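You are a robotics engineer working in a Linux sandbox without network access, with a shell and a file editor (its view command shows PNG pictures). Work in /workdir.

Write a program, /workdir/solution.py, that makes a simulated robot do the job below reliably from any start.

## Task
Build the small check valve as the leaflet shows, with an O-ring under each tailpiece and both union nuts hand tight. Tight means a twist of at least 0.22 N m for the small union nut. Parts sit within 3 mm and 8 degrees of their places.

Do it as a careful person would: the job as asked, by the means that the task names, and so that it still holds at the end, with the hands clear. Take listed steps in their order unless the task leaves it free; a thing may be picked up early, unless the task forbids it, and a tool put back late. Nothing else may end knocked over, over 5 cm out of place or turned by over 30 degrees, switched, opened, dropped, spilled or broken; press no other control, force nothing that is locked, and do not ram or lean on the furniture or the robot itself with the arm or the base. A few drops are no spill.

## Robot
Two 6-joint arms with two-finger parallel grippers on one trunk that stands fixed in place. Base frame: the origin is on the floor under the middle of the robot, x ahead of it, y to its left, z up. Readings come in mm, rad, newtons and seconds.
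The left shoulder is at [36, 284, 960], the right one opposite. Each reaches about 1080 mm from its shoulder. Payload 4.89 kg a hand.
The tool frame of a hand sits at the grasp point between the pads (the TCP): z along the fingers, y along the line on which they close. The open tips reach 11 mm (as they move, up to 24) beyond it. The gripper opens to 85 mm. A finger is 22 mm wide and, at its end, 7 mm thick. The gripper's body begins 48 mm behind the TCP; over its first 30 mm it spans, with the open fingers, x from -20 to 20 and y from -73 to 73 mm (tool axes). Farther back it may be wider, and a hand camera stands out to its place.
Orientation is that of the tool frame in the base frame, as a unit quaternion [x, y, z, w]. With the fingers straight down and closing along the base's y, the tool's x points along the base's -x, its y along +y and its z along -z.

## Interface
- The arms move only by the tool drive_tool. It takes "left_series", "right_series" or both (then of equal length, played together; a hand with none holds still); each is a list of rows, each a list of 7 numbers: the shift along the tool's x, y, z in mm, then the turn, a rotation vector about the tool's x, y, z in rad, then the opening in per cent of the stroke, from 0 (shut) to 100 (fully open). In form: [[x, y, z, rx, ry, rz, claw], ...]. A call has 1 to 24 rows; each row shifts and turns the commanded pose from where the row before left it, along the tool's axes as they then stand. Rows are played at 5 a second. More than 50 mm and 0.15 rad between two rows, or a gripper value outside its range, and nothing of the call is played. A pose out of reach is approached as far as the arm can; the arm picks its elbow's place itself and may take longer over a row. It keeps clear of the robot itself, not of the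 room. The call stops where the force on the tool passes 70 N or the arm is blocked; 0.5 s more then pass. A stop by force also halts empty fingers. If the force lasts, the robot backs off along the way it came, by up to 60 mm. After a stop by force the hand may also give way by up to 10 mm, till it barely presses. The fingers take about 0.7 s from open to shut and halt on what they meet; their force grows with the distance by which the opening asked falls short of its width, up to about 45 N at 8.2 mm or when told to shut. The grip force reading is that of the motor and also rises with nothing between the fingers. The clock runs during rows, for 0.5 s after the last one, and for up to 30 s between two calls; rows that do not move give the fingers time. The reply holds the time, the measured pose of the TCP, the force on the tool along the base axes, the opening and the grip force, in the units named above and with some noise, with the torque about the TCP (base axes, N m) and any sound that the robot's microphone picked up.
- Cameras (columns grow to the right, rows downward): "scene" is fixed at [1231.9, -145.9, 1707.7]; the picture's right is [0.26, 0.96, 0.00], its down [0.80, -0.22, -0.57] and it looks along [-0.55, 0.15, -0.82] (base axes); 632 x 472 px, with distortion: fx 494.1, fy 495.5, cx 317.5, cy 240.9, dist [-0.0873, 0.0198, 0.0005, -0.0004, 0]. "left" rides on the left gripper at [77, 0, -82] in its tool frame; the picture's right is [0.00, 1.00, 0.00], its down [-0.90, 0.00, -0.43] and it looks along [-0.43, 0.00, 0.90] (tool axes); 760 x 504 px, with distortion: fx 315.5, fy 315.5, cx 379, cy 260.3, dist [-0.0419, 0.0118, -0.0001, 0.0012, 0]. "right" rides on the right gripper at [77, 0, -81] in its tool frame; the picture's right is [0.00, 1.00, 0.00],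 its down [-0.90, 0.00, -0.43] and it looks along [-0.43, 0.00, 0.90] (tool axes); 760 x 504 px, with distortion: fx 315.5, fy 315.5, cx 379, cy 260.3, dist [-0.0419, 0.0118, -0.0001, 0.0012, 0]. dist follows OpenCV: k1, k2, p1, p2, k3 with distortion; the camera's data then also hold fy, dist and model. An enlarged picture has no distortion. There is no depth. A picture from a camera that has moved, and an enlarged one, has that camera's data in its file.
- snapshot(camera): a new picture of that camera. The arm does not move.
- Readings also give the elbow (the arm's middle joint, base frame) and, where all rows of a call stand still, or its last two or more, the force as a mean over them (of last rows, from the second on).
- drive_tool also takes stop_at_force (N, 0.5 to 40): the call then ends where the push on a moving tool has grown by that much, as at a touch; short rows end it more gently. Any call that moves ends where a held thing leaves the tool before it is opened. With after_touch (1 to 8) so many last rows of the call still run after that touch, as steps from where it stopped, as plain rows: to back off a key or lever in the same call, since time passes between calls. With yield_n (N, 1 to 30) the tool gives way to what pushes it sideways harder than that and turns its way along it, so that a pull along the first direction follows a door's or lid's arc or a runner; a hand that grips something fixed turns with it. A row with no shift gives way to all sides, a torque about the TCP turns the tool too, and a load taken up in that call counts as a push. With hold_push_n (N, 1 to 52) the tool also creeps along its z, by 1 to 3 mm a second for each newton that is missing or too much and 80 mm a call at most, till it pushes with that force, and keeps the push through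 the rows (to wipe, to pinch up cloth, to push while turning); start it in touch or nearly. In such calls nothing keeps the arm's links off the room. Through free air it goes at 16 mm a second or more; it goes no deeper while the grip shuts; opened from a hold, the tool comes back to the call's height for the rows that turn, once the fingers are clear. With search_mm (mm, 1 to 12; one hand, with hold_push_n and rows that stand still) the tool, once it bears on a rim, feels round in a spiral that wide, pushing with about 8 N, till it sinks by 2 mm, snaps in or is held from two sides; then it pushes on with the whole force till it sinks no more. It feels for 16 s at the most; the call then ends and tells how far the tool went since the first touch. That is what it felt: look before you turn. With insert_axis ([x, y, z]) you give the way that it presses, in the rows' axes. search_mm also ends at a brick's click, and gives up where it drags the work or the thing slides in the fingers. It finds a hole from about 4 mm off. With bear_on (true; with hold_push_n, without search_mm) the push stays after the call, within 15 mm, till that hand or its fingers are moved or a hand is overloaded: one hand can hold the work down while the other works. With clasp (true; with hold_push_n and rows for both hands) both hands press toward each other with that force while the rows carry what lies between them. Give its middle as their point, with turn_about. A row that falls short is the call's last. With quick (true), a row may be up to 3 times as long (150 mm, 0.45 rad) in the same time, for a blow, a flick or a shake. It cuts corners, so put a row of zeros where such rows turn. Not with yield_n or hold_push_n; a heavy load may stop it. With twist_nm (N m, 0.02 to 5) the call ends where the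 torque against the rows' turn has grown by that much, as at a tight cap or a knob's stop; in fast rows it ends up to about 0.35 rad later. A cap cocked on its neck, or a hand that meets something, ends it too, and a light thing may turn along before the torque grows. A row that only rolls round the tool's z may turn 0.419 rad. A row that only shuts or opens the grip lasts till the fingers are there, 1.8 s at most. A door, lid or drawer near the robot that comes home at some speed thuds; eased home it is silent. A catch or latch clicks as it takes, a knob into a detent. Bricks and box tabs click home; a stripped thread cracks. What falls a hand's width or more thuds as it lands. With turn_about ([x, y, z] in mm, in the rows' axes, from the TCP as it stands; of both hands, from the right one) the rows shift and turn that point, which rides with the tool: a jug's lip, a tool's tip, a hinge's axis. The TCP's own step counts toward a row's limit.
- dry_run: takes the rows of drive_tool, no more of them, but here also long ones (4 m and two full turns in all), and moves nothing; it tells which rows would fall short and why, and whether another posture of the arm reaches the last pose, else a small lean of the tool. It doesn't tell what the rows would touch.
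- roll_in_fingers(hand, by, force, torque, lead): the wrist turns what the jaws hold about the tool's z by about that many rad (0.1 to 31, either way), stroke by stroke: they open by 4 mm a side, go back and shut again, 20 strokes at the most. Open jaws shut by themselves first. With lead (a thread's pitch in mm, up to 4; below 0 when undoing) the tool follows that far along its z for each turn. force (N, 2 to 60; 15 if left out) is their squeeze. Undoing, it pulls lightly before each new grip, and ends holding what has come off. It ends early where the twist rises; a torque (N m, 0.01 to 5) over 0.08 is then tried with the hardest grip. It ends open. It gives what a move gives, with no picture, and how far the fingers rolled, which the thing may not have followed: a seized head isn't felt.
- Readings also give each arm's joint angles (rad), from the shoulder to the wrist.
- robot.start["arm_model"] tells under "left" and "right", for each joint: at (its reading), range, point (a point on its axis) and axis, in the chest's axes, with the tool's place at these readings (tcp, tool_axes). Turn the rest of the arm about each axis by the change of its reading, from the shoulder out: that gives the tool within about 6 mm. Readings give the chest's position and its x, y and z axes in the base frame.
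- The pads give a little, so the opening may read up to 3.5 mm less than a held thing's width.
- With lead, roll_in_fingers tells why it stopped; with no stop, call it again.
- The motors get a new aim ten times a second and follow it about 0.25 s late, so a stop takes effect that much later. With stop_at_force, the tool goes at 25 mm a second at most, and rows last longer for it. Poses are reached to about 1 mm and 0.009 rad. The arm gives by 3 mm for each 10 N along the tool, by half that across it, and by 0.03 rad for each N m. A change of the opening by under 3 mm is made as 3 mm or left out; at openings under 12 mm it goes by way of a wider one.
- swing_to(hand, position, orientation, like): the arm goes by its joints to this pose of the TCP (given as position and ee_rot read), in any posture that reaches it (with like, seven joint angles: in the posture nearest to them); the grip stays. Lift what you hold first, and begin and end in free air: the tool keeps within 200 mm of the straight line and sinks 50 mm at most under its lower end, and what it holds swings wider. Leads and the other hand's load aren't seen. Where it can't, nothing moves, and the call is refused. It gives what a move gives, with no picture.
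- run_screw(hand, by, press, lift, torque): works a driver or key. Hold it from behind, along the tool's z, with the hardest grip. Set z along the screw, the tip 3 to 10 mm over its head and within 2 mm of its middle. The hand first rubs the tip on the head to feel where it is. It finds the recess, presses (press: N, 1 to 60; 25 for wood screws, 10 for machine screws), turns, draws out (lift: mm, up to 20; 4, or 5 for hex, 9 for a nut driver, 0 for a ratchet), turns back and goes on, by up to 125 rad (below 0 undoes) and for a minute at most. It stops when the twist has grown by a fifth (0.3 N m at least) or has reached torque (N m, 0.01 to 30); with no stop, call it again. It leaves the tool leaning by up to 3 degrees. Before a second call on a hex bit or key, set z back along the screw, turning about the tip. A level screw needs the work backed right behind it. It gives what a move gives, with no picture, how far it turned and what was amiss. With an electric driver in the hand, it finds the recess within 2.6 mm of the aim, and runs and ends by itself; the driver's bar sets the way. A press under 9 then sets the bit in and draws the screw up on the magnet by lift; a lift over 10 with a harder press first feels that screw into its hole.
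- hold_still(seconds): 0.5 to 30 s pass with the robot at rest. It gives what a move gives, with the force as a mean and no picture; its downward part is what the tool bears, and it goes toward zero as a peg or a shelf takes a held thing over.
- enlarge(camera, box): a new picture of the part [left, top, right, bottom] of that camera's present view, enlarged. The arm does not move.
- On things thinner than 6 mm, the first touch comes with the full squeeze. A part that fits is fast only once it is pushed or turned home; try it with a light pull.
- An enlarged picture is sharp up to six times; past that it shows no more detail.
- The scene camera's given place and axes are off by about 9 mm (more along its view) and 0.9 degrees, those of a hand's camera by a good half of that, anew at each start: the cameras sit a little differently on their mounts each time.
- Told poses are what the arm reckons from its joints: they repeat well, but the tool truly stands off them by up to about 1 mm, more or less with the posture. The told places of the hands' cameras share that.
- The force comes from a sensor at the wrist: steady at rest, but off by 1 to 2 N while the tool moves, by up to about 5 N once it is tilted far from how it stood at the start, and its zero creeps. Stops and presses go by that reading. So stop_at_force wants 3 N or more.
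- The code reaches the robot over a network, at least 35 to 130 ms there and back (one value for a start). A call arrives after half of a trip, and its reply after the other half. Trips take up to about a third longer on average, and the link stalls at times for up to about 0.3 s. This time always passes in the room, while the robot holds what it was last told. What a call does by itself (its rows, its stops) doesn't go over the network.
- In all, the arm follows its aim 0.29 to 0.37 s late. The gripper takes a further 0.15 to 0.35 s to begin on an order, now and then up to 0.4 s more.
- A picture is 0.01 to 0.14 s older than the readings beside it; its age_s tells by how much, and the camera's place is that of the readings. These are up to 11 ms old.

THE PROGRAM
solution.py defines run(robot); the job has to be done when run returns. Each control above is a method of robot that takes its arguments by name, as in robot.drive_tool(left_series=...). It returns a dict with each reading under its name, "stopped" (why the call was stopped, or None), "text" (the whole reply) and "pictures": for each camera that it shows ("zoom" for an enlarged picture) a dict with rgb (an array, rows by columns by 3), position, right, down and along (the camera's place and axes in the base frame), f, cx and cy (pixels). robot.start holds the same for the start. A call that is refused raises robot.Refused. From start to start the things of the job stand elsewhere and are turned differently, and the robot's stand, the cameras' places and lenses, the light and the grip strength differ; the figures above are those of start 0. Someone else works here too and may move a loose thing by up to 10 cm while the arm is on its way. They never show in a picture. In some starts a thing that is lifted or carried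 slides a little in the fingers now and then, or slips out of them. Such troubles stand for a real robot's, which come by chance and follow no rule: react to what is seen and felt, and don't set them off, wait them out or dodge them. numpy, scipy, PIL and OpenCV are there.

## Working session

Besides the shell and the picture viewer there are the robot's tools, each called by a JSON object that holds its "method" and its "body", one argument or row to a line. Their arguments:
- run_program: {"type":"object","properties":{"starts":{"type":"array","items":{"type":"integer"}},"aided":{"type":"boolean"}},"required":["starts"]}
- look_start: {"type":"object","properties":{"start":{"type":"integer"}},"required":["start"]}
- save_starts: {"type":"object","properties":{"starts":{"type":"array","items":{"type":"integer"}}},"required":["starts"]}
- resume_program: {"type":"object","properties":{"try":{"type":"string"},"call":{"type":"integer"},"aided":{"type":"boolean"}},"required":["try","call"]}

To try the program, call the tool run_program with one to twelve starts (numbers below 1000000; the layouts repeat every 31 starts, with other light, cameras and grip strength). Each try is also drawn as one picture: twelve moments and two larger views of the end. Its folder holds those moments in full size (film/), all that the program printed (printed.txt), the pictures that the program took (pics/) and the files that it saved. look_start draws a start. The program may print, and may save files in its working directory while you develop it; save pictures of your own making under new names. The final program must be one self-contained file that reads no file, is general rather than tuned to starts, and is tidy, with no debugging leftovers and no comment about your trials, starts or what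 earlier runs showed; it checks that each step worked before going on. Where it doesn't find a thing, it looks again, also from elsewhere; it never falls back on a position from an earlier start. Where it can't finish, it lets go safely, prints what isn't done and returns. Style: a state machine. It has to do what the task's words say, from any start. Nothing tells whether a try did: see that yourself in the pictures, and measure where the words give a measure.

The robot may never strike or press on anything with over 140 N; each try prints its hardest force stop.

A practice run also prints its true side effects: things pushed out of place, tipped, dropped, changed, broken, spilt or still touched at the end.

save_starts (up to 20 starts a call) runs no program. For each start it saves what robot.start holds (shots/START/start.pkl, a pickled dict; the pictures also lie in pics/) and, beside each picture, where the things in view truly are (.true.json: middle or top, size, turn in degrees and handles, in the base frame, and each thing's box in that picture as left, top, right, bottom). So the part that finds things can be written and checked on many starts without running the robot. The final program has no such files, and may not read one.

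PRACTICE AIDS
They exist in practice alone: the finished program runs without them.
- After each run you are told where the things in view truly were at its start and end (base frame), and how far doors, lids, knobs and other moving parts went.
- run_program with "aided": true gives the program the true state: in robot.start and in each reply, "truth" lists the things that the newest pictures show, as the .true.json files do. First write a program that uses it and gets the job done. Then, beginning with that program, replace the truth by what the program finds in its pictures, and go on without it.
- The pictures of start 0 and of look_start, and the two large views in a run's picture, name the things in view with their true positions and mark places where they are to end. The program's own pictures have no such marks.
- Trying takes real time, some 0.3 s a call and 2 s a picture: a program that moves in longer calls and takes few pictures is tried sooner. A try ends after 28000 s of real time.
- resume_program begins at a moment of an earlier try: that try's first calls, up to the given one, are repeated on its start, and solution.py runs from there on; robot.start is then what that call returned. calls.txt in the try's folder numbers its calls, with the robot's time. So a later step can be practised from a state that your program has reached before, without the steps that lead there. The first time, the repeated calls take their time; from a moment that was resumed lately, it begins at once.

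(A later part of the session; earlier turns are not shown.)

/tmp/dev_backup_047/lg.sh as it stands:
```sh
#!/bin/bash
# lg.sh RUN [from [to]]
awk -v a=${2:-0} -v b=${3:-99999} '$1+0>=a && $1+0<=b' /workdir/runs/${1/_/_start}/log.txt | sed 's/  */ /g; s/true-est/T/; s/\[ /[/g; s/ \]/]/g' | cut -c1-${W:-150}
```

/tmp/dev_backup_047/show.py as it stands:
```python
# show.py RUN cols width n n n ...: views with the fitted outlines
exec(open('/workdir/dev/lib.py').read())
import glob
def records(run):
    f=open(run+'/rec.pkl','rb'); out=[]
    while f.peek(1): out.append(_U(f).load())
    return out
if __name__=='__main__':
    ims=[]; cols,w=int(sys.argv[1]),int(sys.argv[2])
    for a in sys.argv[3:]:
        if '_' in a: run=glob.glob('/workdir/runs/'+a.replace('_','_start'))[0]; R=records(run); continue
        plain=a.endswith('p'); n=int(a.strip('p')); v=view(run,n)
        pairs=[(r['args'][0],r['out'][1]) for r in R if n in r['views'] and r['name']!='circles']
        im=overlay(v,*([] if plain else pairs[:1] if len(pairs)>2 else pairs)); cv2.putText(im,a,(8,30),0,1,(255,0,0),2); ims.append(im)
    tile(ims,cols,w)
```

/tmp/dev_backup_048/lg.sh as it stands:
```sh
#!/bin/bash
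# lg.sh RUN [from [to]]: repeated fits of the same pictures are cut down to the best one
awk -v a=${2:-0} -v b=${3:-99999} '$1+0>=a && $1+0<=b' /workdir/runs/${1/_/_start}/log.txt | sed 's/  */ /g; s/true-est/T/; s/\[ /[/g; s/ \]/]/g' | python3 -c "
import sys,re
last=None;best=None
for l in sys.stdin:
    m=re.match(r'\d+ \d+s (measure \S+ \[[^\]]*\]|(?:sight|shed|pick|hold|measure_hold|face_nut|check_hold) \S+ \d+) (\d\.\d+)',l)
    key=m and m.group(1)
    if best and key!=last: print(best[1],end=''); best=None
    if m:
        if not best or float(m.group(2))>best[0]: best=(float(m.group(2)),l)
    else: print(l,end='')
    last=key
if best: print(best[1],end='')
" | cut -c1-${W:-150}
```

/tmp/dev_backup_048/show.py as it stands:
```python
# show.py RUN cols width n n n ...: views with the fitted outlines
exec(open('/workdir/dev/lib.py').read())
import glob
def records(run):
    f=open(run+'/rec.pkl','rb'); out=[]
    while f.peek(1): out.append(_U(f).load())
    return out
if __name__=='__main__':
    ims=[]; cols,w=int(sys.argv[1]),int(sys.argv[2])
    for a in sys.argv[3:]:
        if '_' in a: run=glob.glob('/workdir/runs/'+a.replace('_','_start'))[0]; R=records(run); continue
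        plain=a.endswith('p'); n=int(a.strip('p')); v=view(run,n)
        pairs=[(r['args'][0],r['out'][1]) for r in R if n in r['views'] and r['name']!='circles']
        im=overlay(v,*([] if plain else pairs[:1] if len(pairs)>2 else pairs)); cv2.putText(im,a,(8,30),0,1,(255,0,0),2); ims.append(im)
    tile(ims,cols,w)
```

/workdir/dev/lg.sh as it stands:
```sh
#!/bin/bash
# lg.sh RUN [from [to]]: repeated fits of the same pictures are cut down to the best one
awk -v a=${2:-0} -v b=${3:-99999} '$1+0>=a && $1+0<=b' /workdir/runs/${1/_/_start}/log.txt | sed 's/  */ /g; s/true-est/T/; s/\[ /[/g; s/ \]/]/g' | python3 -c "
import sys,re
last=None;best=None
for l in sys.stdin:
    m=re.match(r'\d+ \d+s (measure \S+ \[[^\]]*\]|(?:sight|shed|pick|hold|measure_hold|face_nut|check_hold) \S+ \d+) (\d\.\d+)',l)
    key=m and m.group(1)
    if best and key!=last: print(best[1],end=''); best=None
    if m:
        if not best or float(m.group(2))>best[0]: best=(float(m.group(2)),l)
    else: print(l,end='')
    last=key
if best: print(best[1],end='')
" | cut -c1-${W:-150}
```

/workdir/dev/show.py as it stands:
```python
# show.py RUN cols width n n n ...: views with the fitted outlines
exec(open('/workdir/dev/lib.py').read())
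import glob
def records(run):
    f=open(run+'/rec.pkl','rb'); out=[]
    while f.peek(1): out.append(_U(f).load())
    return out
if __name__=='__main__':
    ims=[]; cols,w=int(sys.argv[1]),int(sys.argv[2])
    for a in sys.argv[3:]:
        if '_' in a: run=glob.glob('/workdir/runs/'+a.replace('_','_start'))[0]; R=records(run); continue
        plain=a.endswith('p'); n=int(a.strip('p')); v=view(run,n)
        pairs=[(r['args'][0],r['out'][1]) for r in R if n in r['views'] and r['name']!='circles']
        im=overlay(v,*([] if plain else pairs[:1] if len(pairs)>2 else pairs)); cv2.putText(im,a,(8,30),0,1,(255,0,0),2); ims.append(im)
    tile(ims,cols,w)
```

{"method": "run_program", "body": {
  "starts": [186,187,189,190,191,192,193,194,195,196,197,198],
  "aided": true
}}

```text
start 186: the program ran to its end; ended at 1302 s after 745 calls; force stops 0; side effects: none; picture: runs/049_start186/film.png
truly, at the start (base frame, mm): clear valve body middle [707.0, 201.0, 785.0], turned 179.0 degrees; grey ball cage middle [867.0, 45.0, 795.0], turned 73.0 degrees; orange check ball middle [568.0, 25.0, 781.0], turned -104.0 degrees; thick seat seal middle [795.0, -60.0, 781.0], turned 0.0 degrees; small tailpiece middle [591.0, -102.0, 783.0], turned -156.0 degrees; small tailpiece middle [499.0, -114.0, 781.0], turned 12.0 degrees; white seat carrier middle [561.0, 102.0, 778.0], turned 173.0 degrees; thin o-ring middle [465.0, 35.0, 780.0], turned 0.0 degrees; small union nut middle [856.0, -48.0, 782.0], turned -6.0 degrees; thin o-ring middle [465.0, -50.0, 780.0], turned 0.0 degrees; small union nut middle [967.0, -110.0, 779.0], turned 156.0 degrees; clear check valve middle [550.0, 224.0, 791.0], turned 66.0 degrees; outlet union nut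 middle [606.0, 199.0, 791.0], turned 66.0 degrees; outlet tailpiece middle [623.0, 191.0, 791.0], turned -114.0 degrees; inlet union nut middle [495.0, 248.0, 791.0], turned -114.0 degrees; inlet tailpiece middle [478.0, 256.0, 791.0], turned 66.0 degrees
truly, at the end (base frame, mm): clear valve body middle [701.0, -10.0, 851.0], turned 82.0 degrees; thick seat seal middle [701.0, -9.0, 873.0], turned -106.0 degrees; small tailpiece middle [701.0, -9.0, 785.0], turned 61.0 degrees; small tailpiece middle [701.0, -9.0, 917.0], turned -107.0 degrees; white seat carrier middle [701.0, -10.0, 889.0], turned 37.0 degrees; small union nut middle [701.0, -10.0, 901.0], turned -122.0 degrees; small union nut middle [701.0, -10.0, 800.0], turned -91.0 degrees; valve leaflet middle [519.0, 469.0, 893.0], turned -2.0 degrees
truly, parts that move: desk sign back leaf turns from -20 (shut) to 0 (open) degrees: 0 at the start, 0 to 0 on the way, 0 at the end
fetch: the carrier is no longer at [561. 101. 777.]
nut tight at 0.37 N m
nut tight at 0.39 N m

start 187: the program ran to its end; ended at 1320 s after 780 calls; force stops 0; side effects: none; picture: runs/049_start187/film.png
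truly, at the start (base frame, mm): clear valve body middle [770.0, 147.0, 784.0], turned 174.0 degrees; grey ball cage middle [825.0, -27.0, 795.0], turned 35.0 degrees; orange check ball middle [749.0, -19.0, 783.0], turned 69.0 degrees; thick seat seal middle [845.0, -110.0, 781.0], turned 0.0 degrees; small tailpiece middle [711.0, -147.0, 784.0], turned 51.0 degrees; small tailpiece middle [599.0, -82.0, 783.0], turned -73.0 degrees; white seat carrier middle [696.0, -29.0, 785.0], turned 76.0 degrees; thin o-ring middle [515.0, -15.0, 780.0], turned 0.0 degrees; small union nut middle [905.0, -8.0, 782.0], turned 109.0 degrees; thin o-ring middle [515.0, -100.0, 780.0], turned 0.0 degrees; small union nut middle [1031.0, -145.0, 779.0], turned 141.0 degrees; inlet tailpiece middle [528.0, 206.0, 791.0], turned 66.0 degrees; inlet union nut middle [545.0, 198.0, 791.0], turned -114.0 degrees; clear check valve middle [600.0, 174.0, 791.0], turned 66.0 degrees; valve leaflet middle [573.0, 422.0, 893.0], turned -1.0 degrees; outlet union nut middle [656.0, 149.0, 791.0], turned 66.0 degrees
truly, at the end (base frame, mm): clear valve body middle [733.0, -60.0, 851.0], turned 179.0 degrees; grey ball cage middle [733.0, -60.0, 846.0], turned 141.0 degrees; orange check ball middle [733.0, -60.0, 857.0], turned 13.0 degrees; thick seat seal middle [733.0, -60.0, 873.0], turned -57.0 degrees; small tailpiece middle [733.0, -60.0, 785.0], turned -145.0 degrees; small tailpiece middle [733.0, -59.0, 917.0], turned -136.0 degrees; white seat carrier middle [733.0, -60.0, 889.0], turned -169.0 degrees; small union nut middle [733.0, -60.0, 901.0], turned -129.0 degrees; small union nut middle [733.0, -60.0, 800.0], turned 79.0 degrees; valve leaflet middle [573.0, 422.0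, 893.0], turned -1.0 degrees
truly, parts that move: desk sign back leaf turns from -20 (shut) to 0 (open) degrees: 0 at the start, 0 to 0 on the way, 0 at the end
insert: the right arm was stopped: stopped in row 5 (right hand): the held thing left the tool; the commanded pose is now the measured one
nut tight at 0.42 N m
nut tight at 0.38 N m

start 189: the program ran to its end; ended at 1363 s after 765 calls; force stops 0; side effects: none; picture: runs/049_start189/film.png
truly, at the start (base frame, mm): clear valve body middle [767.0, -38.0, 823.0], turned -87.0 degrees; grey ball cage middle [933.0, -129.0, 795.0], turned -157.0 degrees; orange check ball middle [713.0, -128.0, 783.0], turned 158.0 degrees; thick seat seal middle [845.0, -160.0, 781.0], turned 0.0 degrees; small tailpiece middle [592.0, -35.0, 783.0], turned 7.0 degrees; small tailpiece middle [588.0, -216.0, 780.0], turned -166.0 degrees; white seat carrier middle [620.0, -117.0, 783.0], turned -164.0 degrees; thin o-ring middle [515.0, -65.0, 780.0], turned 0.0 degrees; small union nut middle [920.0, -65.0, 782.0], turned 0.0 degrees; thin o-ring middle [515.0, -150.0, 780.0], turned 0.0 degrees; small union nut middle [937.0, -227.0, 777.0], turned -57.0 degrees; inlet union nut middle [545.0, 148.0, 791.0], turned -114.0 degrees; inlet tailpiece middle [528.0, 156.0, 791.0], turned 66.0 degrees; clear check valve middle [600.0, 124.0, 791.0], turned 66.0 degrees; outlet union nut middle [656.0, 99.0, 791.0], turned 66.0 degrees; outlet tailpiece middle [673.0, 91.0, 791.0], turned -114.0 degrees
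truly, at the end (base frame, mm): clear valve body middle [721.0, -79.0, 851.0], turned 55.0 degrees; small tailpiece middle [722.0, -78.0, 916.0], turned -25.0 degrees; small tailpiece middle [722.0, -79.0, 785.0], turned -37.0 degrees; white seat carrier middle [721.0, -79.0, 889.0], turned -80.0 degrees; small union nut middle [721.0, -79.0, 901.0], turned -63.0 degrees; small union nut middle [721.0, -79.0, 800.0], turned 32.0 degrees; valve leaflet middle [574.0, 377.0, 893.0], turned 1.0 degrees
truly, parts that move: desk sign back leaf turns from -20 (shut) to 0 (open) degrees: 0 at the start, 0 to 0 on the way, 0 at the end
insert: the right arm was stopped: stopped in row 4 (right hand): the held thing left the tool; the commanded pose is now the measured one
nut tight at 0.38 N m
nut tight at 0.60 N m

start 190: the program ran to its end; ended at 1144 s after 697 calls; force stops 0; side effects: none; picture: runs/049_start190/film.png
truly, at the start (base frame, mm): clear valve body middle [718.0, 63.0, 823.0], turned 77.0 degrees; grey ball cage middle [746.0, -19.0, 796.0], turned -71.0 degrees; orange check ball middle [589.0, 36.0, 781.0], turned -121.0 degrees; thick seat seal middle [795.0, -10.0, 781.0], turned 0.0 degrees; small tailpiece middle [530.0, 58.0, 783.0], turned -92.0 degrees; small tailpiece middle [634.0, -66.0, 780.0], turned 15.0 degrees; white seat carrier middle [591.0, 127.0, 783.0], turned 164.0 degrees; thin o-ring middle [465.0, 85.0, 780.0], turned 0.0 degrees; small union nut middle [803.0, 104.0, 782.0], turned 1.0 degrees; thin o-ring middle [465.0, 0.0, 780.0], turned 0.0 degrees; small union nut middle [973.0, -25.0, 782.0], turned 95.0 degrees; outlet union nut middle [606.0, 249.0, 791.0], turned 66.0 degrees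; clear check valve middle [550.0, 274.0, 791.0], turned 66.0 degrees; outlet tailpiece middle [623.0, 241.0, 791.0], turned -114.0 degrees; inlet union nut middle [495.0, 298.0, 791.0], turned -114.0 degrees; inlet tailpiece middle [478.0, 306.0, 791.0], turned 66.0 degrees
truly, at the end (base frame, mm): clear valve body middle [701.0, 41.0, 851.0], turned 64.0 degrees; grey ball cage middle [701.0, 41.0, 846.0], turned -6.0 degrees; orange check ball middle [701.0, 41.0, 857.0], turned 1.0 degrees; thick seat seal middle [702.0, 41.0, 873.0], turned 57.0 degrees; small tailpiece middle [702.0, 41.0, 917.0], turned -165.0 degrees; small tailpiece middle [702.0, 41.0, 785.0], turned -119.0 degrees; white seat carrier middle [701.0, 41.0, 889.0], turned -135.0 degrees; small union nut middle [701.0, 41.0, 901.0], turned 86.0 degrees; small union nut middle [701.0, 41.0, 800.0], turned 9.0 degrees; valve leaflet middle [514.0, 500.0, 893.0], turned 0.0 degrees
nut tight at 0.35 N m
nut tight at 0.36 N m

start 191: the program ran to its end; ended at 1166 s after 698 calls; force stops 0; side effects: none; picture: runs/049_start191/film.png
truly, at the start (base frame, mm): clear valve body middle [742.0, 297.0, 785.0], turned -3.0 degrees; grey ball cage middle [856.0, 117.0, 795.0], turned -112.0 degrees; orange check ball middle [633.0, 168.0, 781.0], turned -172.0 degrees; thick seat seal middle [845.0, 40.0, 781.0], turned 0.0 degrees; small tailpiece middle [587.0, 55.0, 783.0], turned -127.0 degrees; small tailpiece middle [783.0, 4.0, 784.0], turned 56.0 degrees; white seat carrier middle [675.0, 98.0, 784.0], turned 38.0 degrees; thin o-ring middle [515.0, 135.0, 780.0], turned 0.0 degrees; small union nut middle [920.0, 135.0, 782.0], turned 0.0 degrees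; thin o-ring middle [515.0, 50.0, 780.0], turned 0.0 degrees; small union nut middle [963.0, 63.0, 782.0], turned -71.0 degrees; valve leaflet middle [570.0, 536.0, 893.0], turned -2.0 degrees; inlet tailpiece middle [528.0, 356.0, 791.0], turned 66.0 degrees; inlet union nut middle [545.0, 348.0, 791.0], turned -114.0 degrees; clear check valve middle [600.0, 324.0, 791.0], turned 66.0 degrees; outlet union nut middle [656.0, 299.0, 791.0], turned 66.0 degrees
truly, at the end (base frame, mm): clear valve body middle [730.0, 60.0, 851.0], turned -26.0 degrees; grey ball cage middle [730.0, 60.0, 846.0], turned 176.0 degrees; thick seat seal middle [731.0, 60.0, 873.0], turned -100.0 degrees; small tailpiece middle [731.0, 60.0, 917.0], turned -69.0 degrees; small tailpiece middle [731.0, 60.0, 785.0], turned -158.0 degrees; white seat carrier middle [730.0, 60.0, 889.0], turned -33.0 degrees; small union nut middle [730.0, 60.0, 800.0], turned -102.0 degrees; small union nut middle [730.0, 60.0, 901.0], turned 44.0 degrees; valve leaflet middle [570.0, 536.0, 893.0], turned -2.0 degrees
truly, parts that move: desk sign back leaf turns from -20 (shut) to 0 (open) degrees: 0 at the start, 0 to 0 on the way, 0 at the end
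nut tight at 0.40 N m
nut tight at 0.37 N m

start 192: the program ran to its end; ended at 1288 s after 757 calls; force stops 0; side effects: none; picture: runs/049_start192/film.png
truly, at the start (base frame, mm): clear valve body middle [536.0, 149.0, 785.0], turned 39.0 degrees; grey ball cage middle [867.0, -40.0, 795.0], turned -94.0 degrees; orange check ball middle [704.0, -83.0, 783.0], turned -75.0 degrees; thick seat seal middle [795.0, -60.0, 781.0], turned 0.0 degrees; small tailpiece middle [481.0, 98.0, 780.0], turned -16.0 degrees; small tailpiece middle [408.0, 58.0, 780.0], turned -88.0 degrees; white seat carrier middle [570.0, -70.0, 783.0], turned 77.0 degrees; thin o-ring middle [465.0, 35.0, 780.0], turned 0.0 degrees; small union nut middle [860.0, 32.0, 782.0], turned 98.0 degrees; thin o-ring middle [465.0, -50.0, 780.0], turned 0.0 degrees; small union nut middle [1002.0, -14.0, 777.0], turned 37.0 degrees; clear check valve middle [551.0, 224.0, 791.0], turned 66.0 degrees; inlet union nut middle [495.0, 249.0, 791.0], turned -114.0 degrees; outlet union nut middle [607.0, 200.0, 791.0], turned 66.0 degrees; inlet tailpiece middle [478.0, 256.0, 791.0], turned 66.0 degrees; valve leaflet middle [520.0, 460.0, 893.0], turned 0.0 degrees
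truly, at the end (base frame, mm): clear valve body middle [700.0, -11.0, 851.0], turned -37.0 degrees; small tailpiece middle [700.0, -10.0, 917.0], turned -96.0 degrees; small tailpiece middle [701.0, -10.0, 785.0], turned -132.0 degrees; white seat carrier middle [700.0, -11.0, 889.0], turned 129.0 degrees; small union nut middle [700.0, -11.0, 901.0], turned -139.0 degrees; thin o-ring middle [700.0, -11.0, 800.0], turned -107.0 degrees; small union nut middle [700.0, -11.0, 800.0], turned -166.0 degrees; valve leaflet middle [520.0, 460.0, 893.0], turned 0.0 degrees
truly, parts that move: desk sign back leaf turns from -20 (shut) to 0 (open) degrees: 0 at the start, 0 to 0 on the way, 0 at the end
nut tight at 0.36 N m
fetch: no tailpiece is at [409.  58. 780.]
nut tight at 0.80 N m

start 193: the program ran to its end; ended at 1654 s after 906 calls; force stops 1, the hardest at 70 N; side effects: none; picture: runs/049_start193/film.png
truly, at the start (base frame, mm): clear valve body middle [668.0, 125.0, 823.0], turned -76.0 degrees; grey ball cage middle [756.0, 50.0, 795.0], turned -27.0 degrees; orange check ball middle [503.0, 193.0, 771.0], turned 117.0 degrees; thick seat seal middle [745.0, -10.0, 781.0], turned 0.0 degrees; small tailpiece middle [483.0, 145.0, 780.0], turned -13.0 degrees; small tailpiece middle [568.0, -66.0, 780.0], turned -15.0 degrees; white seat carrier middle [677.0, 48.0, 785.0], turned -13.0 degrees; thin o-ring middle [415.0, 85.0, 780.0], turned 0.0 degrees; small union nut middle [820.0, 85.0, 782.0], turned 0.0 degrees; thin o-ring middle [415.0, 0.0, 780.0], turned 0.0 degrees; small union nut middle [896.0, 52.0, 782.0], turned -95.0 degrees; red desk sign middle [729.0, 396.0, 807.0], turned -16.0 degrees; desk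 sign back leaf middle [735.0, 415.0, 807.0], turned to 0.0 degrees (shut -20.0, open 0.0); outlet tailpiece middle [573.0, 241.0, 791.0], turned -114.0 degrees; outlet union nut middle [556.0, 249.0, 791.0], turned 66.0 degrees; clear check valve middle [500.0, 274.0, 791.0], turned 66.0 degrees
truly, at the end (base frame, mm): clear valve body middle [651.0, 42.0, 834.0], turned 140.0 degrees; small tailpiece middle [595.0, 193.0, 781.0], turned -17.0 degrees; small tailpiece middle [568.0, -66.0, 780.0], turned -15.0 degrees; small union nut middle [591.0, 204.0, 787.0], turned -128.0 degrees; thin o-ring middle [501.0, 29.0, 771.0], turned 171.0 degrees; small union nut middle [651.0, 42.0, 783.0], turned -29.0 degrees; valve leaflet middle [473.0, 516.0, 893.0], turned 2.0 degrees
truly, parts that move: desk sign back leaf turns from -20 (shut) to 0 (open) degrees: 0 at the start, 0 to 0 on the way, 0 at the end
check: the union nut is not in its place
tighten: the left arm was stopped: stopped in row 4 (left hand): the held thing left the tool; the commanded pose is now the measured one
nut tight at 0.40 N m
insert: no body is at [651.  42. 851.]
fetch: the fingers have not caught the O-ring
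fetch: the fingers have not caught the O-ring
insert: the right arm was stopped: stopped in row 15 (right hand): the held thing left the tool; the commanded pose is now the measured one
insert: the right arm was stopped: stopped in row 1 (right hand): the held thing left the tool; the commanded pose is now the measured one
insert: no body is at [651.  42. 851.]
stand: no body is at [546. 252. 839.]
not done: O-ring, tailpiece, union nut

start 194: the program ran to its end; ended at 1073 s after 604 calls; force stops 0; side effects: none; picture: runs/049_start194/film.png
truly, at the start (base frame, mm): clear valve body middle [690.0, 101.0, 784.0], turned 178.0 degrees; grey ball cage middle [750.0, -137.0, 796.0], turned 167.0 degrees; orange check ball middle [644.0, -161.0, 783.0], turned 130.0 degrees; thick seat seal middle [795.0, -160.0, 781.0], turned 0.0 degrees; small tailpiece middle [535.0, -4.0, 780.0], turned 107.0 degrees; small tailpiece middle [533.0, -111.0, 783.0], turned 143.0 degrees; white seat carrier middle [697.0, -113.0, 785.0], turned 103.0 degrees; thin o-ring middle [465.0, -65.0, 780.0], turned 0.0 degrees; small union nut middle [856.0, -53.0, 782.0], turned -108.0 degrees; thin o-ring middle [465.0, -150.0, 780.0], turned 0.0 degrees; small union nut middle [949.0, -127.0, 782.0], turned 20.0 degrees; valve leaflet middle [524.0, 316.0, 893.0], turned 1.0 degrees; clear check valve middle [550.0, 124.0, 791.0], turned 66.0 degrees; outlet union nut middle [606.0, 99.0, 791.0], turned 66.0 degrees; outlet tailpiece middle [623.0, 91.0, 791.0], turned -114.0 degrees; inlet union nut middle [495.0, 148.0, 791.0], turned -114.0 degrees
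truly, at the end (base frame, mm): clear valve body middle [613.0, -60.0, 822.0], turned 166.0 degrees; grey ball cage middle [613.0, -60.0, 817.0], turned -122.0 degrees; orange check ball middle [613.0, -60.0, 828.0], turned -123.0 degrees; thick seat seal middle [613.0, -60.0, 844.0], turned 83.0 degrees; small tailpiece middle [536.0, -3.0, 780.0], turned 107.0 degrees; small tailpiece middle [534.0, -110.0, 783.0], turned 143.0 degrees; white seat carrier middle [613.0, -60.0, 861.0], turned 179.0 degrees; thin o-ring middle [621.0, -56.0, 875.0], turned -158.0 degrees; small union nut middle [857.0, -53.0, 782.0], turned -109.0 degrees; thin o-ring middle [612.0, -59.0, 877.0], turned -113.0 degrees; small union nut middle [950.0, -127.0, 782.0], turned 20.0 degrees
truly, parts that move: desk sign back leaf turns from -20 (shut) to 0 (open) degrees: 0 at the start, 0 to 0 on the way, 0 at the end
check: the O-ring is not in its place
press: the O-ring stands 6.8 mm proud
press: the O-ring stands 5.6 mm proud
press: the O-ring stands 5.6 mm proud
press: the O-ring stands 5.5 mm proud
press: the O-ring stands 5.4 mm proud
press: the O-ring stands 5.4 mm proud
not done: O-ring, tailpiece, union nut, O-ring, tailpiece, union nut

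start 195: the program ran to its end; ended at 749 s after 371 calls; force stops 0; side effects: none; picture: runs/049_start195/film.png
truly, at the start (base frame, mm): clear valve body middle [617.0, 49.0, 823.0], turned 175.0 degrees; grey ball cage middle [728.0, 48.0, 795.0], turned -5.0 degrees; orange check ball middle [611.0, 124.0, 781.0], turned -63.0 degrees; thick seat seal middle [745.0, -10.0, 781.0], turned 0.0 degrees; small tailpiece middle [564.0, -65.0, 780.0], turned -58.0 degrees; small tailpiece middle [501.0, -49.0, 783.0], turned -176.0 degrees; white seat carrier middle [516.0, 110.0, 783.0], turned 58.0 degrees; thin o-ring middle [415.0, 85.0, 780.0], turned 0.0 degrees; small union nut middle [818.0, 69.0, 782.0], turned 8.0 degrees; thin o-ring middle [415.0, 0.0, 780.0], turned 0.0 degrees; small union nut middle [939.0, 92.0, 780.0], turned 121.0 degrees; valve leaflet middle [475.0, 501.0, 893.0], turned 1.0 degrees; clear check valve middle [500.0, 274.0, 791.0], turned 66.0 degrees; inlet union nut middle [445.0, 298.0, 791.0], turned -114.0 degrees; inlet tailpiece middle [428.0, 306.0, 791.0], turned 66.0 degrees; outlet union nut middle [556.0, 249.0, 791.0], turned 66.0 degrees
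truly, at the end (base frame, mm): clear valve body middle [620.0, 21.0, 823.0], turned -176.0 degrees; grey ball cage middle [771.0, 152.0, 779.0], turned 68.0 degrees; orange check ball middle [611.0, 124.0, 781.0], turned -63.0 degrees; thick seat seal middle [745.0, -10.0, 781.0], turned 0.0 degrees; small tailpiece middle [564.0, -65.0, 780.0], turned -58.0 degrees; small tailpiece middle [501.0, -49.0, 783.0], turned -176.0 degrees; white seat carrier middle [516.0, 110.0, 783.0], turned 58.0 degrees; thin o-ring middle [415.0, 85.0, 780.0], turned 0.0 degrees; small union nut middle [818.0, 69.0, 782.0], turned 8.0 degrees; thin o-ring middle [415.0, 0.0, 780.0], turned 0.0 degrees; small union nut middle [939.0, 92.0, 780.0], turned 121.0 degrees; valve leaflet middle [475.0, 501.0, 893.0], turned 1.0 degrees
truly, parts that move: desk sign back leaf turns from -20 (shut) to 0 (open) degrees: 0 at the start, 0 to 0 on the way, 0 at the end; white ball valve handle turns from 90 (shut) to 0 (open) degrees: 0 at the start, 0 to 0 on the way, 0 at the end
fetch: the cage is no longer at [729.  47. 795.]
fetch: no cage is at [669. -34. 773.]
fetch: no cage is at [611. -33. 778.]
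fetch: the left camera has no place from which to see [1134.  208.  773.]
fetch: no cage is at [767. 146. 773.]
fetch: no cage is at [613. -13. 784.]
fetch: no cage is at [1134.  208.  773.]
not done: cage, ball, seat seal, carrier, O-ring, tailpiece, union nut, O-ring, tailpiece, union nut

start 196: the program ran to its end; ended at 1228 s after 700 calls; force stops 0; side effects: none; picture: runs/049_start196/film.png
truly, at the start (base frame, mm): clear valve body middle [673.0, -85.0, 823.0], turned 127.0 degrees; grey ball cage middle [845.0, 112.0, 774.0], turned 179.0 degrees; orange check ball middle [736.0, 104.0, 771.0], turned -46.0 degrees; thick seat seal middle [845.0, -60.0, 781.0], turned 0.0 degrees; small tailpiece middle [589.0, 51.0, 783.0], turned 126.0 degrees; small tailpiece middle [586.0, -30.0, 783.0], turned -166.0 degrees; white seat carrier middle [655.0, 72.0, 783.0], turned -23.0 degrees; thin o-ring middle [515.0, 35.0, 780.0], turned 0.0 degrees; small union nut middle [818.0, 24.0, 783.0], turned 77.0 degrees; thin o-ring middle [515.0, -50.0, 780.0], turned 0.0 degrees; small union nut middle [947.0, -116.0, 779.0], turned -55.0 degrees; clear check valve middle [600.0, 224.0, 791.0], turned 66.0 degrees; outlet union nut middle [656.0, 199.0, 791.0], turned 66.0 degrees; outlet tailpiece middle [673.0, 191.0, 791.0], turned -114.0 degrees; inlet union nut middle [545.0, 248.0, 791.0], turned -114.0 degrees; inlet tailpiece middle [528.0, 256.0, 791.0], turned 66.0 degrees
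truly, at the end (base frame, mm): clear valve body middle [751.0, -8.0, 851.0], turned 140.0 degrees; grey ball cage middle [751.0, -8.0, 846.0], turned 132.0 degrees; orange check ball middle [751.0, -8.0, 857.0], turned 3.0 degrees; thick seat seal middle [751.0, -8.0, 873.0], turned 71.0 degrees; small tailpiece middle [751.0, -8.0, 785.0], turned -67.0 degrees; small tailpiece middle [751.0, -8.0, 917.0], turned -115.0 degrees; white seat carrier middle [751.0, -8.0, 889.0], turned 33.0 degrees; small union nut middle [751.0, -8.0, 901.0], turned 0.0 degrees; small union nut middle [751.0, -8.0, 800.0], turned -7.0 degrees; valve leaflet middle [577.0, 478.0, 893.0], turned 0.0 degrees
truly, parts that move: desk sign back leaf turns from -20 (shut) to 0 (open) degrees: 0 at the start, 0 to 0 on the way, 0 at the end
nut tight at 0.37 N m
nut tight at 0.37 N m

start 197: the program ran to its end; ended at 1407 s after 820 calls; force stops 0; side effects: cv nut b on the floor; picture: runs/049_start197/film.png
truly, at the start (base frame, mm): clear valve body middle [705.0, 89.0, 823.0], turned -27.0 degrees; grey ball cage middle [792.0, 54.0, 795.0], turned -143.0 degrees; orange check ball middle [612.0, 151.0, 771.0], turned -121.0 degrees; thick seat seal middle [795.0, -10.0, 781.0], turned 0.0 degrees; small tailpiece middle [549.0, 104.0, 783.0], turned 137.0 degrees; small tailpiece middle [689.0, -47.0, 784.0], turned -35.0 degrees; white seat carrier middle [582.0, 41.0, 783.0], turned -93.0 degrees; thin o-ring middle [465.0, 85.0, 780.0], turned 0.0 degrees; small union nut middle [870.0, 85.0, 782.0], turned 0.0 degrees; thin o-ring middle [465.0, 0.0, 780.0], turned 0.0 degrees; small union nut middle [969.0, -18.0, 782.0], turned -41.0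 degrees; red desk sign middle [779.0, 396.0, 807.0], turned -16.0 degrees; desk sign back leaf middle [785.0, 415.0, 807.0], turned to 0.0 degrees (shut -20.0, open 0.0); valve leaflet middle [514.0, 528.0, 893.0], turned 0.0 degrees; outlet union nut middle [606.0, 249.0, 791.0], turned 66.0 degrees; outlet tailpiece middle [623.0, 241.0, 791.0], turned -114.0 degrees
truly, at the end (base frame, mm): clear valve body middle [709.0, 59.0, 851.0], turned 65.0 degrees; small tailpiece middle [709.0, 60.0, 785.0], turned 167.0 degrees; small tailpiece middle [709.0, 59.0, 917.0], turned 61.0 degrees; small union nut middle [709.0, 59.0, 800.0], turned -111.0 degrees; small union nut middle [828.0, 16.0, 12.0], turned 78.0 degrees; valve leaflet middle [514.0, 528.0, 893.0], turned 0.0 degrees
truly, parts that move: desk sign back leaf turns from -20 (shut) to 0 (open) degrees: 0 at the start, 0 to 0 on the way, 0 at the end; gauge needle turns from 0 (shut) to 240 (open) degrees: -0 at the start, -0 to -0 on the way, -0 at the end
nut tight at 0.36 N m
insert: the left arm was stopped: stopped in row 15 (left hand): the held thing left the tool; the commanded pose is now the measured one
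fetch: no union nut is at [503. -72. 785.]
fetch: no union nut is at [997. 344. 785.]
fetch: no union nut is at [472. -70. 785.]
fetch: no union nut is at [463. 150. 785.]
fetch: no union nut is at [481. 269. 785.]
fetch: no union nut is at [543. -69. 796.]
not done: union nut

start 198: the program ran to its end; ended at 1219 s after 713 calls; force stops 0; side effects: none; picture: runs/049_start198/film.png
truly, at the start (base frame, mm): clear valve body middle [724.0, -42.0, 823.0], turned -27.0 degrees; grey ball cage middle [799.0, -97.0, 796.0], turned -13.0 degrees; orange check ball middle [656.0, -111.0, 781.0], turned -33.0 degrees; thick seat seal middle [845.0, -160.0, 781.0], turned 0.0 degrees; small tailpiece middle [598.0, -23.0, 783.0], turned 0.0 degrees; small tailpiece middle [598.0, -217.0, 780.0], turned 58.0 degrees; white seat carrier middle [736.0, -137.0, 785.0], turned -165.0 degrees; thin o-ring middle [515.0, -65.0, 780.0], turned 0.0 degrees; small union nut middle [903.0, -148.0, 782.0], turned -100.0 degrees; thin o-ring middle [515.0, -150.0, 780.0], turned 0.0 degrees; small union nut middle [939.0, -62.0, 782.0], turned -69.0 degrees; inlet tailpiece middle [528.0, 156.0, 791.0], turned 66.0 degrees; inlet union nut middle [545.0, 148.0, 791.0], turned -114.0 degrees; valve leaflet middle [572.0, 373.0, 893.0], turned 1.0 degrees; clear check valve middle [600.0, 124.0, 791.0], turned 66.0 degrees; outlet union nut middle [656.0, 99.0, 791.0], turned 66.0 degrees
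truly, at the end (base frame, mm): clear valve body middle [721.0, -90.0, 851.0], turned -78.0 degrees; small tailpiece middle [721.0, -90.0, 917.0], turned -67.0 degrees; small tailpiece middle [721.0, -90.0, 785.0], turned 62.0 degrees; white seat carrier middle [721.0, -90.0, 889.0], turned -85.0 degrees; small union nut middle [721.0, -90.0, 800.0], turned -151.0 degrees; small union nut middle [721.0, -90.0, 901.0], turned 55.0 degrees; valve leaflet middle [572.0, 373.0, 893.0], turned 1.0 degrees
truly, parts that move: desk sign back leaf turns from -20 (shut) to 0 (open) degrees: 0 at the start, 0 to 0 on the way, 0 at the end
fetch: the carrier is no longer at [ 736. -137.  785.]
nut tight at 0.35 N m
nut tight at 0.83 N m
```

```bash
cd /workdir; W=170 dev/lg.sh 049_194 | grep -v 'SETBACK\|RECOVER\|== SURVEY\|== STAND' | sed -n '/FETCH O-ring/,$p' | head -n 42
```

```text
266 459s == FETCH O-ring
273 471s measure O_RING [69, 70] 0.99 [465.5 -65. 778.7] d [1.6 0.1 0.2] [-0.3 -0.4] T [0.5 0. -0.] t0
273 471s grasp right cost 5 lean 10 tilt 10 0.0s
277 480s pick O_RING 71 1.00 d(tool) [0.4 -0.1 -0.5] [0.3 -9.6] w 12.0 T [0.6 -0.3 -0.6] t0
279 484s feel pick True short [-0.3 0.2 1.3] at [484.6 -65. 801.6] w 12.0
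282 487s sight O_RING 72 0.97 d(tool) [0.6 -0.6 -0.6] [1.2 -9.6] w 6.5 T [0.1 -0.2 -0.8] t0
282 487s == INSERT O-ring
288 499s circles 15.67 [73, 74] 0.93 [610.9 -60.9 874.] d [0. 0.3]
290 501s sight O_RING 75 0.99 d(tool) [-0. 0.1 0.2] [1.5 -10.2] w 6.5 T [0.2 -0.2 -0.2] t1
292 504s feel insert True short [0.1 0.2 1.5] at [590.9 -59.8 898.4] w 6.5
293 505s ring moved [-1. -0. -4.] t 0 tip [-0.5 15.9 -1.9] F 0.4 bt 0
294 507s ring grip [-1.9 -9. -1.] t 0 tip [-0.5 15.9 -1.9] F 0.3 bt 0
295 508s ring moved [-1.9 -9. -1.] t 0 tip [-0.5 19.1 -3.4] F 0.3 bt 0
296 508s shed O_RING 76 0.95 d(tool) [-1.3 -8.3 3.1] [1.7 -10.7] w 12.0 T [0.4 0.3 -0.6] t0
298 510s == CHECK O-ring
304 519s circles 15.67 [77, 78] 0.84 [610.5 -61.2 874.] d [-0.4 -0.3]
304 519s measure O_RING [77, 78] 0.64 [610.4 -61. 868.2] d [-0.4 0.8 -6.2] [-12.6 -15.3] T [9.9 2.3 5.6] t0
304 519s PRINT check: the O-ring is not in its place
330 566s survey n nut [856 -53 782] t0 | n nut [948 -127 782] t0 | body [611 -61 822] t0 | piece [533 -112 784] t0 | piece [535 -4 780] t21 | -ring [465 -151 780] t0
330 566s == CHECK O-ring
336 580s circles 15.67 [85, 86] 0.82 [610.5 -61.3 874.] d [-0.5 -0.8]
336 580s measure O_RING [85, 86] 0.63 [610.8 -61.4 870.9] d [-0.4 -0.1 -3.6] [14.6 -0.9] T [8.8 2.4 2.9] t0
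336 580s == FETCH O-ring
343 593s measure O_RING [87, 88] 0.98 [465.5 -150.1 778.8] d [0. 0.4 0.3] [-0.4 -0.3] T [0.5 0.1 -0.1] t0
343 593s grasp right cost 4 lean 10 tilt 10 0.0s
346 596s pick O_RING 89 1.00 d(tool) [0.3 -0.3 -0.] [-0.2 -10.4] w 12.0 T [0.2 0.4 -0.2] t0
348 600s feel pick True short [-0.3 0.2 1.] at [445.5 -150. 801.3] w 12.0
351 602s sight O_RING 90 0.99 d(tool) [0.3 -0.5 -0.3] [0.1 -11.3] w 6.5 T [-0.3 0.4 0.2] t2
351 602s == INSERT O-ring
357 614s circles 15.67 [91, 92] 0.87 [610.7 -61.2 874.] d [0.2 0.1]
359 616s sight O_RING 93 0.99 d(tool) [0. -0.1 0.3] [0.2 -12.] w 6.5 T [0.7 -0.5 -0.4] t1
365 624s feel insert True short [0.2 0.3 4.3] at [619.9 -42.2 901.2] w 6.5
366 624s ring moved [0. 0. -7.] t 1 tip [0.4 15.8 -4.6] F 0.5 bt 0
367 626s ring grip [0. 0. -3.] t 14 tip [-0.4 15.7 -4.6] F 0.9 bt 0
368 627s ring moved [0. 0. -3.] t 13 tip [0.1 17.9 -5.7] F 0.3 bt 0
369 628s ring moved [0. 0. -3.] t 13 tip [0. 17.9 -5.8] F 0.0 bt 0
370 628s shed O_RING 94 0.58 d(tool) [3.5 0.4 -1.1] [2.7 -19.5] w 12.0 T [3. -1.9 -4.2] t13
372 630s == CHECK O-ring
378 639s circles 15.67 [95, 96] 0.87 [611.3 -61.4 874.] d [0.6 -0.2]
378 639s == PRESS O-ring
382 647s feel press True short [0.2 -0.1 9.3] at [611.4 -61.6 902.8] w 28.1
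387 656s !! stopped in row 1 (right hand): the held thing left the tool; the comma 
```

```bash
cd /workdir; W=230 dev/lg.sh 049_195 | grep -v 'SETBACK\|RECOVER\|== SURVEY\|== STAND\|circles\|INLET' | sed 's/| \(piece\|n nut\|-ring\| *seal\|rrier\|ball\|body\)[^|]*//g' | tail -n 32 | cut -c1-170
```

```text
83 146s feel put_down True short [0.1 0.2 5.8] at [621.1 19.8 848.1] w 48.8
95 162s == FETCH cage
102 172s measure CAGE [28, 29] 0.85 [728.7 47.4 769.6] d [0. 0.5 -0.5] [-0.1 -0.] T [-0.7 0.7 0.4] t0
105 174s grasp right cost -2 lean 0 tilt 0 0.2s
108 178s pick CAGE 31 0.05 d(tool) [4.1 0.5 1.8] [-0.3 -0.4] w 42.1 T [40.1 98.3 -10.8] t68
108 178s PRINT fetch: the cage is no longer at [729. 47. 795.]
135 224s survey ball [612 123 782] t0 
145 258s == FETCH cage
152 269s measure CAGE [41, 42] 0.30 [668.7 -60.6 770.4] d [0.5 -1.5 -1.9] [0.02 1. 0.05] T [101.8 187.6 7.4] t78
152 269s PRINT fetch: no cage is at [669. -34. 773.]
177 312s survey ball [612 123 782] t0 
187 348s == FETCH cage
194 359s measure CAGE [52, 53] 0.31 [606.1 -8.4 776.] d [-5.3 -0.8 -1.5] [-0. -1. 0.03] T [164.9 185.4 2.2] t78
194 359s PRINT fetch: no cage is at [611. -33. 778.]
220 405s survey ball [612 124 782] t0 
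230 441s == FETCH cage
236 455s PRINT fetch: the left camera has no place from which to see [1134. 208. 773.]
263 501s survey ball [612 124 782] t0 
273 535s == FETCH cage
281 553s measure CAGE [73, 74] 0.28 [755.5 124.6 763.9] d [-0.9 1.8 -9.4] [0.41 0.91 0.01] T [5.2 4.5 15.] t78
281 553s PRINT fetch: no cage is at [767. 146. 773.]
306 594s survey ball [612 124 782] t0 
316 627s == FETCH cage
323 639s measure CAGE [84, 85] 0.25 [613.4 -38.8 797.6] d [3.6 -1.1 10.8] [0.12 0.99 -0.11] T [154.5 166.1 -15.8] t78
323 639s PRINT fetch: no cage is at [613. -13. 784.]
349 687s survey ball [612 124 782] t0 
359 722s == FETCH cage
368 741s measure CAGE [95, 96] 0.27 [1140.9 186.7 785.8] d [-3.9 0.7 12.9] [-0.44 0.9 0.02] T [-358.9 -57.1 -7.3] t78
368 741s PRINT fetch: no cage is at [1134. 208. 773.]
368 741s == FINISH cage
368 741s PRINT not done: cage, ball, seat seal, carrier, O-ring, tailpiece, union nut, O-ring, tailpiece, union nut
371 749s end 10
```

```bash
cd /workdir; python3 dev/show.py 3 520 049_194 76p 77p 78p 049_195 31p 73p 74p; W=170 dev/lg.sh 049_195 0 108 | tail -n 22 | cut -c1-150
```

```text
63 104s survey ball [612 123 782] t0 | n nut [820 68 782] t0 | seal [745 -10 781] t0 | cage [729 47 795] t0 | -ring [415 85 780] t0 | -ring [415 -1 78
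63 104s == STAND cage
70 126s measure INLET_UP [21, 22] 0.36 [617.2 48.3 768.6] d [-0.3 -0.1 -1.4] [0.2 0.1] T [-0.4 0.6 2.4] t0
73 128s circles 10.5 [23] 0.46 [615.3 45.5 872.6] d [-2.2 -3.]
73 128s circles 15.67 [23] 0.97 [617.9 48.2 872.6] d [0.3 -0.3]
73 128s grasp right cost -2 lean 0 tilt 0 0.2s
76 132s pick INLET_UP 24 0.49 d(tool) [0.1 -0.5 -0.4] [0.2 -0.2] w 64.4 T [-0.6 1.1 2.] t0
78 137s feel pick False short [0.3 0.2 0.1] at [617.8 48.6 847.7] w 64.4
83 146s feel put_down True short [0.1 0.2 5.8] at [621.1 19.8 848.1] w 48.8
85 148s == STAND cage
92 159s measure INLET_UP [25, 26] 0.35 [620.1 19.5 771.4] d [-0.1 -0. 2.5] [0.7 0.4] T [-0.7 1.2 -0.4] t0
95 162s circles 10.5 [27] 0.51 [619.4 17.8 875.5] d [-1.9 -2.4]
95 162s circles 15.67 [27] 1.23 [621.3 20.2 875.4] d [-0.1 0.]
95 162s == FETCH cage
102 172s measure CAGE [28, 29] 0.85 [728.7 47.4 769.6] d [0. 0.5 -0.5] [-0.1 -0.] T [-0.7 0.7 0.4] t0
105 174s circles 10.45 [30] 0.90 [729.9 46.2 819.6] d [1.2 -1.2]
105 174s circles 12.05 [30] 2.27 [728.7 47.3 819.6] d [-0. -0.]
105 174s grasp right cost -2 lean 0 tilt 0 0.2s
108 178s pick CAGE 31 0.05 d(tool) [4.1 0.5 1.8] [-0.3 -0.4] w 42.1 T [40.1 98.3 -10.8] t68
108 178s PRINT fetch: the cage is no longer at [729. 47. 795.]
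108 178s SETBACK
108 178s == RECOVER cage
```

View /tmp/a.png

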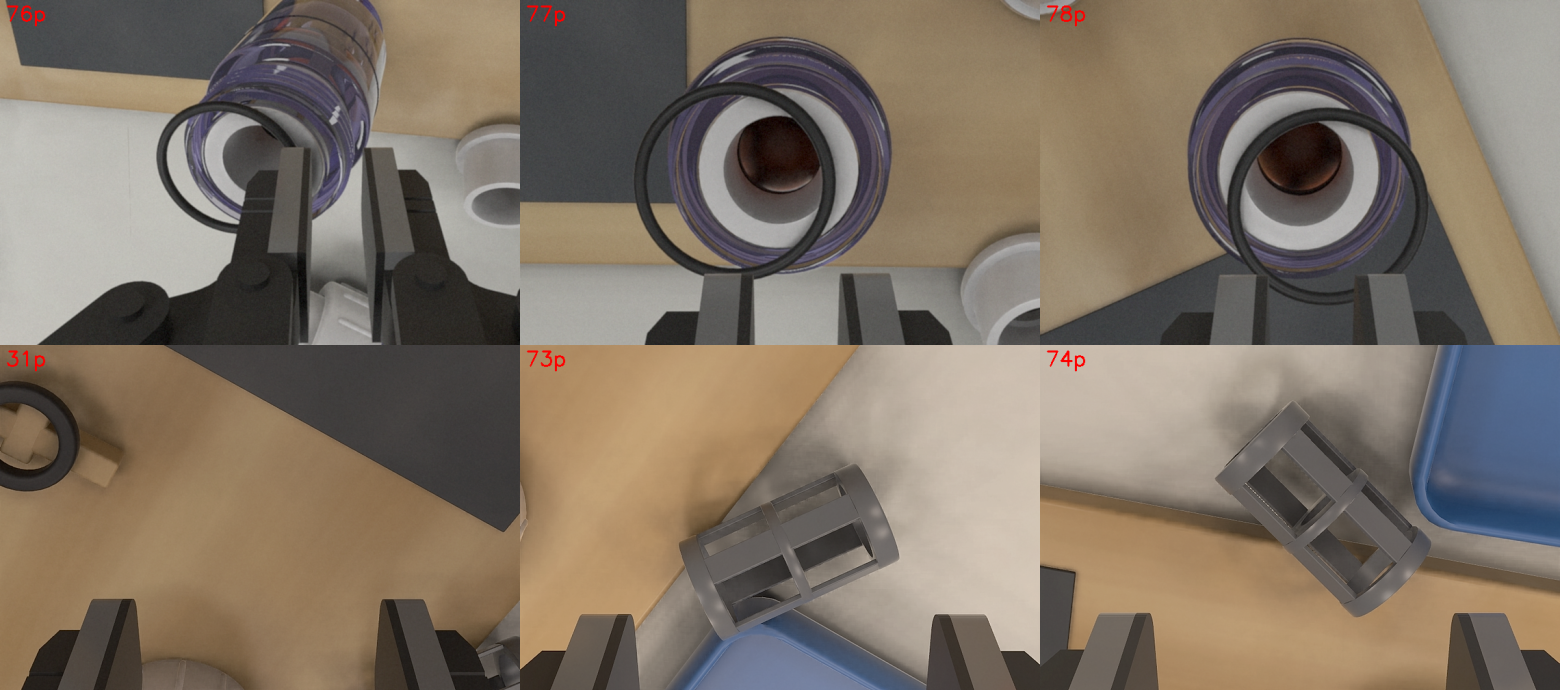

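```bash
cd /workdir; W=200 dev/lg.sh 049_193 330 | grep -v 'SETBACK\|RECOVER\|== SURVEY\|== STAND\|twist\|ring moved\|ring grip' | cut -c1-150 | awk '$1<760' | grep -v 'feel pick\|grasp ' | tail -n 72 | head -n 60
```

```text
363 578s measure NUT [92, 93] 0.62 [563.8 47.4 852.6] d [0.1 -3.8 -13.4] [-2.5 -4.2] T [27.8 157.4 -77.6] t116
363 578s PRINT check: the union nut is not in its place
390 628s survey n nut [897 52 783] t0 | piece [570 -65 780] t22 | -ring [416 0 780] t0 | body [564 46 823] t0 | n nut [596 198 785] t90
390 628s == CHECK union nut
396 650s measure NUT [100, 101] 0.58 [566.2 48.8 853.3] d [3.4 3.7 -19.3] [-9.2 -9.6] T [26.7 157.2 -78.] t116
396 650s == FETCH union nut
404 670s measure NUT [102, 103] 0.87 [896.6 51.8 771.1] d [-0.4 -0.3 0.4] [-0.1 -0.1] T [-0.6 0.2 -1.1] t0
407 674s pick NUT 104 0.88 d(tool) [-0.1 -0. 0.] [0.2 0.5] w 64.4 T [-0.6 0.3 -1.1] t0
413 681s sight NUT 105 0.81 d(tool) [-0.3 0.3 0.3] [0.3 0.1] w 51.6 T [-0.1 0.6 -0.7] t0
413 681s == INSERT union nut
420 696s measure TAILPIECE [106, 107] 0.52 [565.5 42.9 855.6] d [1.4 -2.5 -18.8] [0.4 4.] T [2.4 -109.8 -89.1] t22
422 698s sight NUT 108 0.89 d(tool) [-0.1 -0.1 0.] [0.3 0.4] w 51.6 T [-1.1 0.6 -0.4] t0
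425 704s feel insert True short [0.1 0.1 6.8] at [565.2 42.7 899.7] w 51.6
426 704s sight NUT 109 0.90 d(tool) [0.1 0. -0.1] [0.2 0.4] w 51.6 T [-0.5 0.1 -0.5] t0
428 707s == CHECK union nut
434 715s measure NUT [110, 111] 0.84 [565.4 43.9 873.] d [-0.1 0.1 2.] [-0.2 -4.5] T [-0.4 0. -1.] t4
434 715s == SCREW union nut
440 724s sight NUT 112 0.62 d(tool) [0.4 1. -0.3] [0. 0.2] w 64.4 T [-0. 0. -1.3] t4
449 739s sight NUT 113 0.94 d(tool) [-0.7 -0.2 0.5] [0.2 -0.1] w 64.1 T [0.3 0.4 -0.1] t0
458 755s sight NUT 114 0.91 d(tool) [0.4 -0.3 -0.] [-0.7 -0.2] w 63.5 T [-0.3 0.5 -0.5] t0
471 774s sight NUT 115 0.93 d(tool) [0.1 -0.2 -0.] [-0.7 0.2] w 64.4 T [-0.5 0.4 -0.8] t0
480 789s sight NUT 116 0.92 d(tool) [-0.4 -0. -0.1] [-0.3 -0.] w 64.4 T [-0.2 0.1 -0.2] t0
481 790s == TIGHTEN union nut
483 794s !! stopped in row 4 (left hand): the held thing left the tool; the comman 
483 794s PRINT tighten: the left arm was stopped: stopped in row 4 (left hand): the held thing left the tool; the commanded pose is now the measured o
508 837s survey -ring [415 0 780] t0 | body [565 44 823] t0 | piece [568 -67 780] t22 | n nut [433 270 785] t90 | n nut [595 196 785] t90
508 837s == CHECK union nut
514 856s measure NUT [123, 124] 0.73 [564.7 43.7 861.4] d [-0.4 -0.6 -9.6] [1.2 1.2] T [0.1 0.1 0.6] t0
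514 856s == SCREW union nut
521 872s sight NUT 125 0.94 d(tool) [0.6 -0.2 -1.] [0.1 0.1] w 64.4 T [-0.3 0.6 -0.3] t0
522 873s == TIGHTEN union nut
530 895s sight FIG 126 0.47 d(tool) [0.1 -0. -0.] [-0.3 0.2] w 51.9 T [-0.2 -0.6 -0.7] t0
539 907s sight FIG 127 0.41 d(tool) [0.1 -0.4 0.5] [-1.1 -0.1] w 64.7 T [-0.7 -0.3 0.2] t1
543 918s !! stopped in row 19 (left hand): the torque grew by the amount asked; th 
551 928s PRINT nut tight at 0.40 N m
551 928s == TURN_OVER O-ring
557 941s circles 10.5 [128] 0.91 [625.2 32.8 1029.5] d [-1.2 0.]
559 946s feel turn_over False short [-0.4 -0.1 1.1] at [623.3 34.5 1017.5] w 70.8
568 976s feel put_down False short [0.1 -0.7 -0.7] at [651.1 39.2 882.2] w 48.7
577 990s measure FIG [129, 130] 0.47 [651. 41.7 783.1] d [-0. 2.4 -7.] [0.1 -0.2] T [-0.1 0.4 -1.1] t180
577 990s == FETCH O-ring
584 1001s measure O_RING [131, 132] 0.99 [415.8 -0.6 779.6] d [0.4 -0.1 0.4] [-0.2 0.3] T [-0.8 0.6 -0.9] t0
587 1007s pick O_RING 133 1.00 d(tool) [-0.1 0.1 0.1] [-0.1 -9.9] w 11.9 T [-0.9 0.7 -0.8] t0
594 1015s sight O_RING 134 1.00 d(tool) [-0.4 -0.3 -0.3] [-0.9 -10.] w 6.4 T [-0.2 0.9 -0.8] t1
594 1015s == INSERT O-ring
600 1026s circles 10.5 [135, 136] 0.39 [645.9 41.4 903.1] d [-5.1 -0.1]
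600 1026s PRINT insert: no body is at [651. 42. 851.]
603 1032s sight O_RING 137 1.00 d(tool) [0. 0.1 0.3] [-1. -11.] w 6.4 T [-0.2 0. -0.4] t1
605 1036s feel put_down True short [0.5 -0.3 11.1] at [504.7 34.8 795.9] w 6.4
634 1088s survey -ring [491 20 772] t0 | piece [569 -65 780] t22 | n nut [600 185 772] t0 | body [651 41 850] t0
641 1112s measure FIG [144, 145] 0.48 [650.9 42. 782.2] d [-0.4 0.6 -15.5] [0. 0.1] T [0.1 -0.1 -0.2] t180
641 1112s == FETCH O-ring
648 1123s measure O_RING [146, 147] 1.00 [490.4 19.9 770.4] d [-0.3 -0.6 -0.3] [-0.1 -0.1] T [-0.4 0.1 -0.7] t0
651 1128s pick O_RING 148 1.00 d(tool) [-0.1 0.2 -0.] [-0.2 0.4] w 11.9 T [-0.4 -0.1 -0.7] t0
657 1142s PRINT fetch: the fingers have not caught the O-ring
681 1184s survey -ring [493 20 772] t0 | body [651 41 850] t0 | piece [568 -67 780] t22 | n nut [595 196 785] t90
688 1209s measure FIG [155, 156] 0.45 [651. 41.9 781.4] d [0.2 0.6 -16.2] [0.1 0.1] T [-0.1 -0. 0.6] t180
688 1209s == FETCH O-ring
695 1220s measure O_RING [157, 158] 0.98 [492.3 20.7 770.6] d [-1.1 0.3 -0.1] [-0.1 -0.] T [-0.3 -0.7 -0.9] t0
698 1223s pick O_RING 159 1.00 d(tool) [0.1 0.2 -0.] [0.2 -0.1] w 11.6 T [-0. -0.6 -0.9] t0
```

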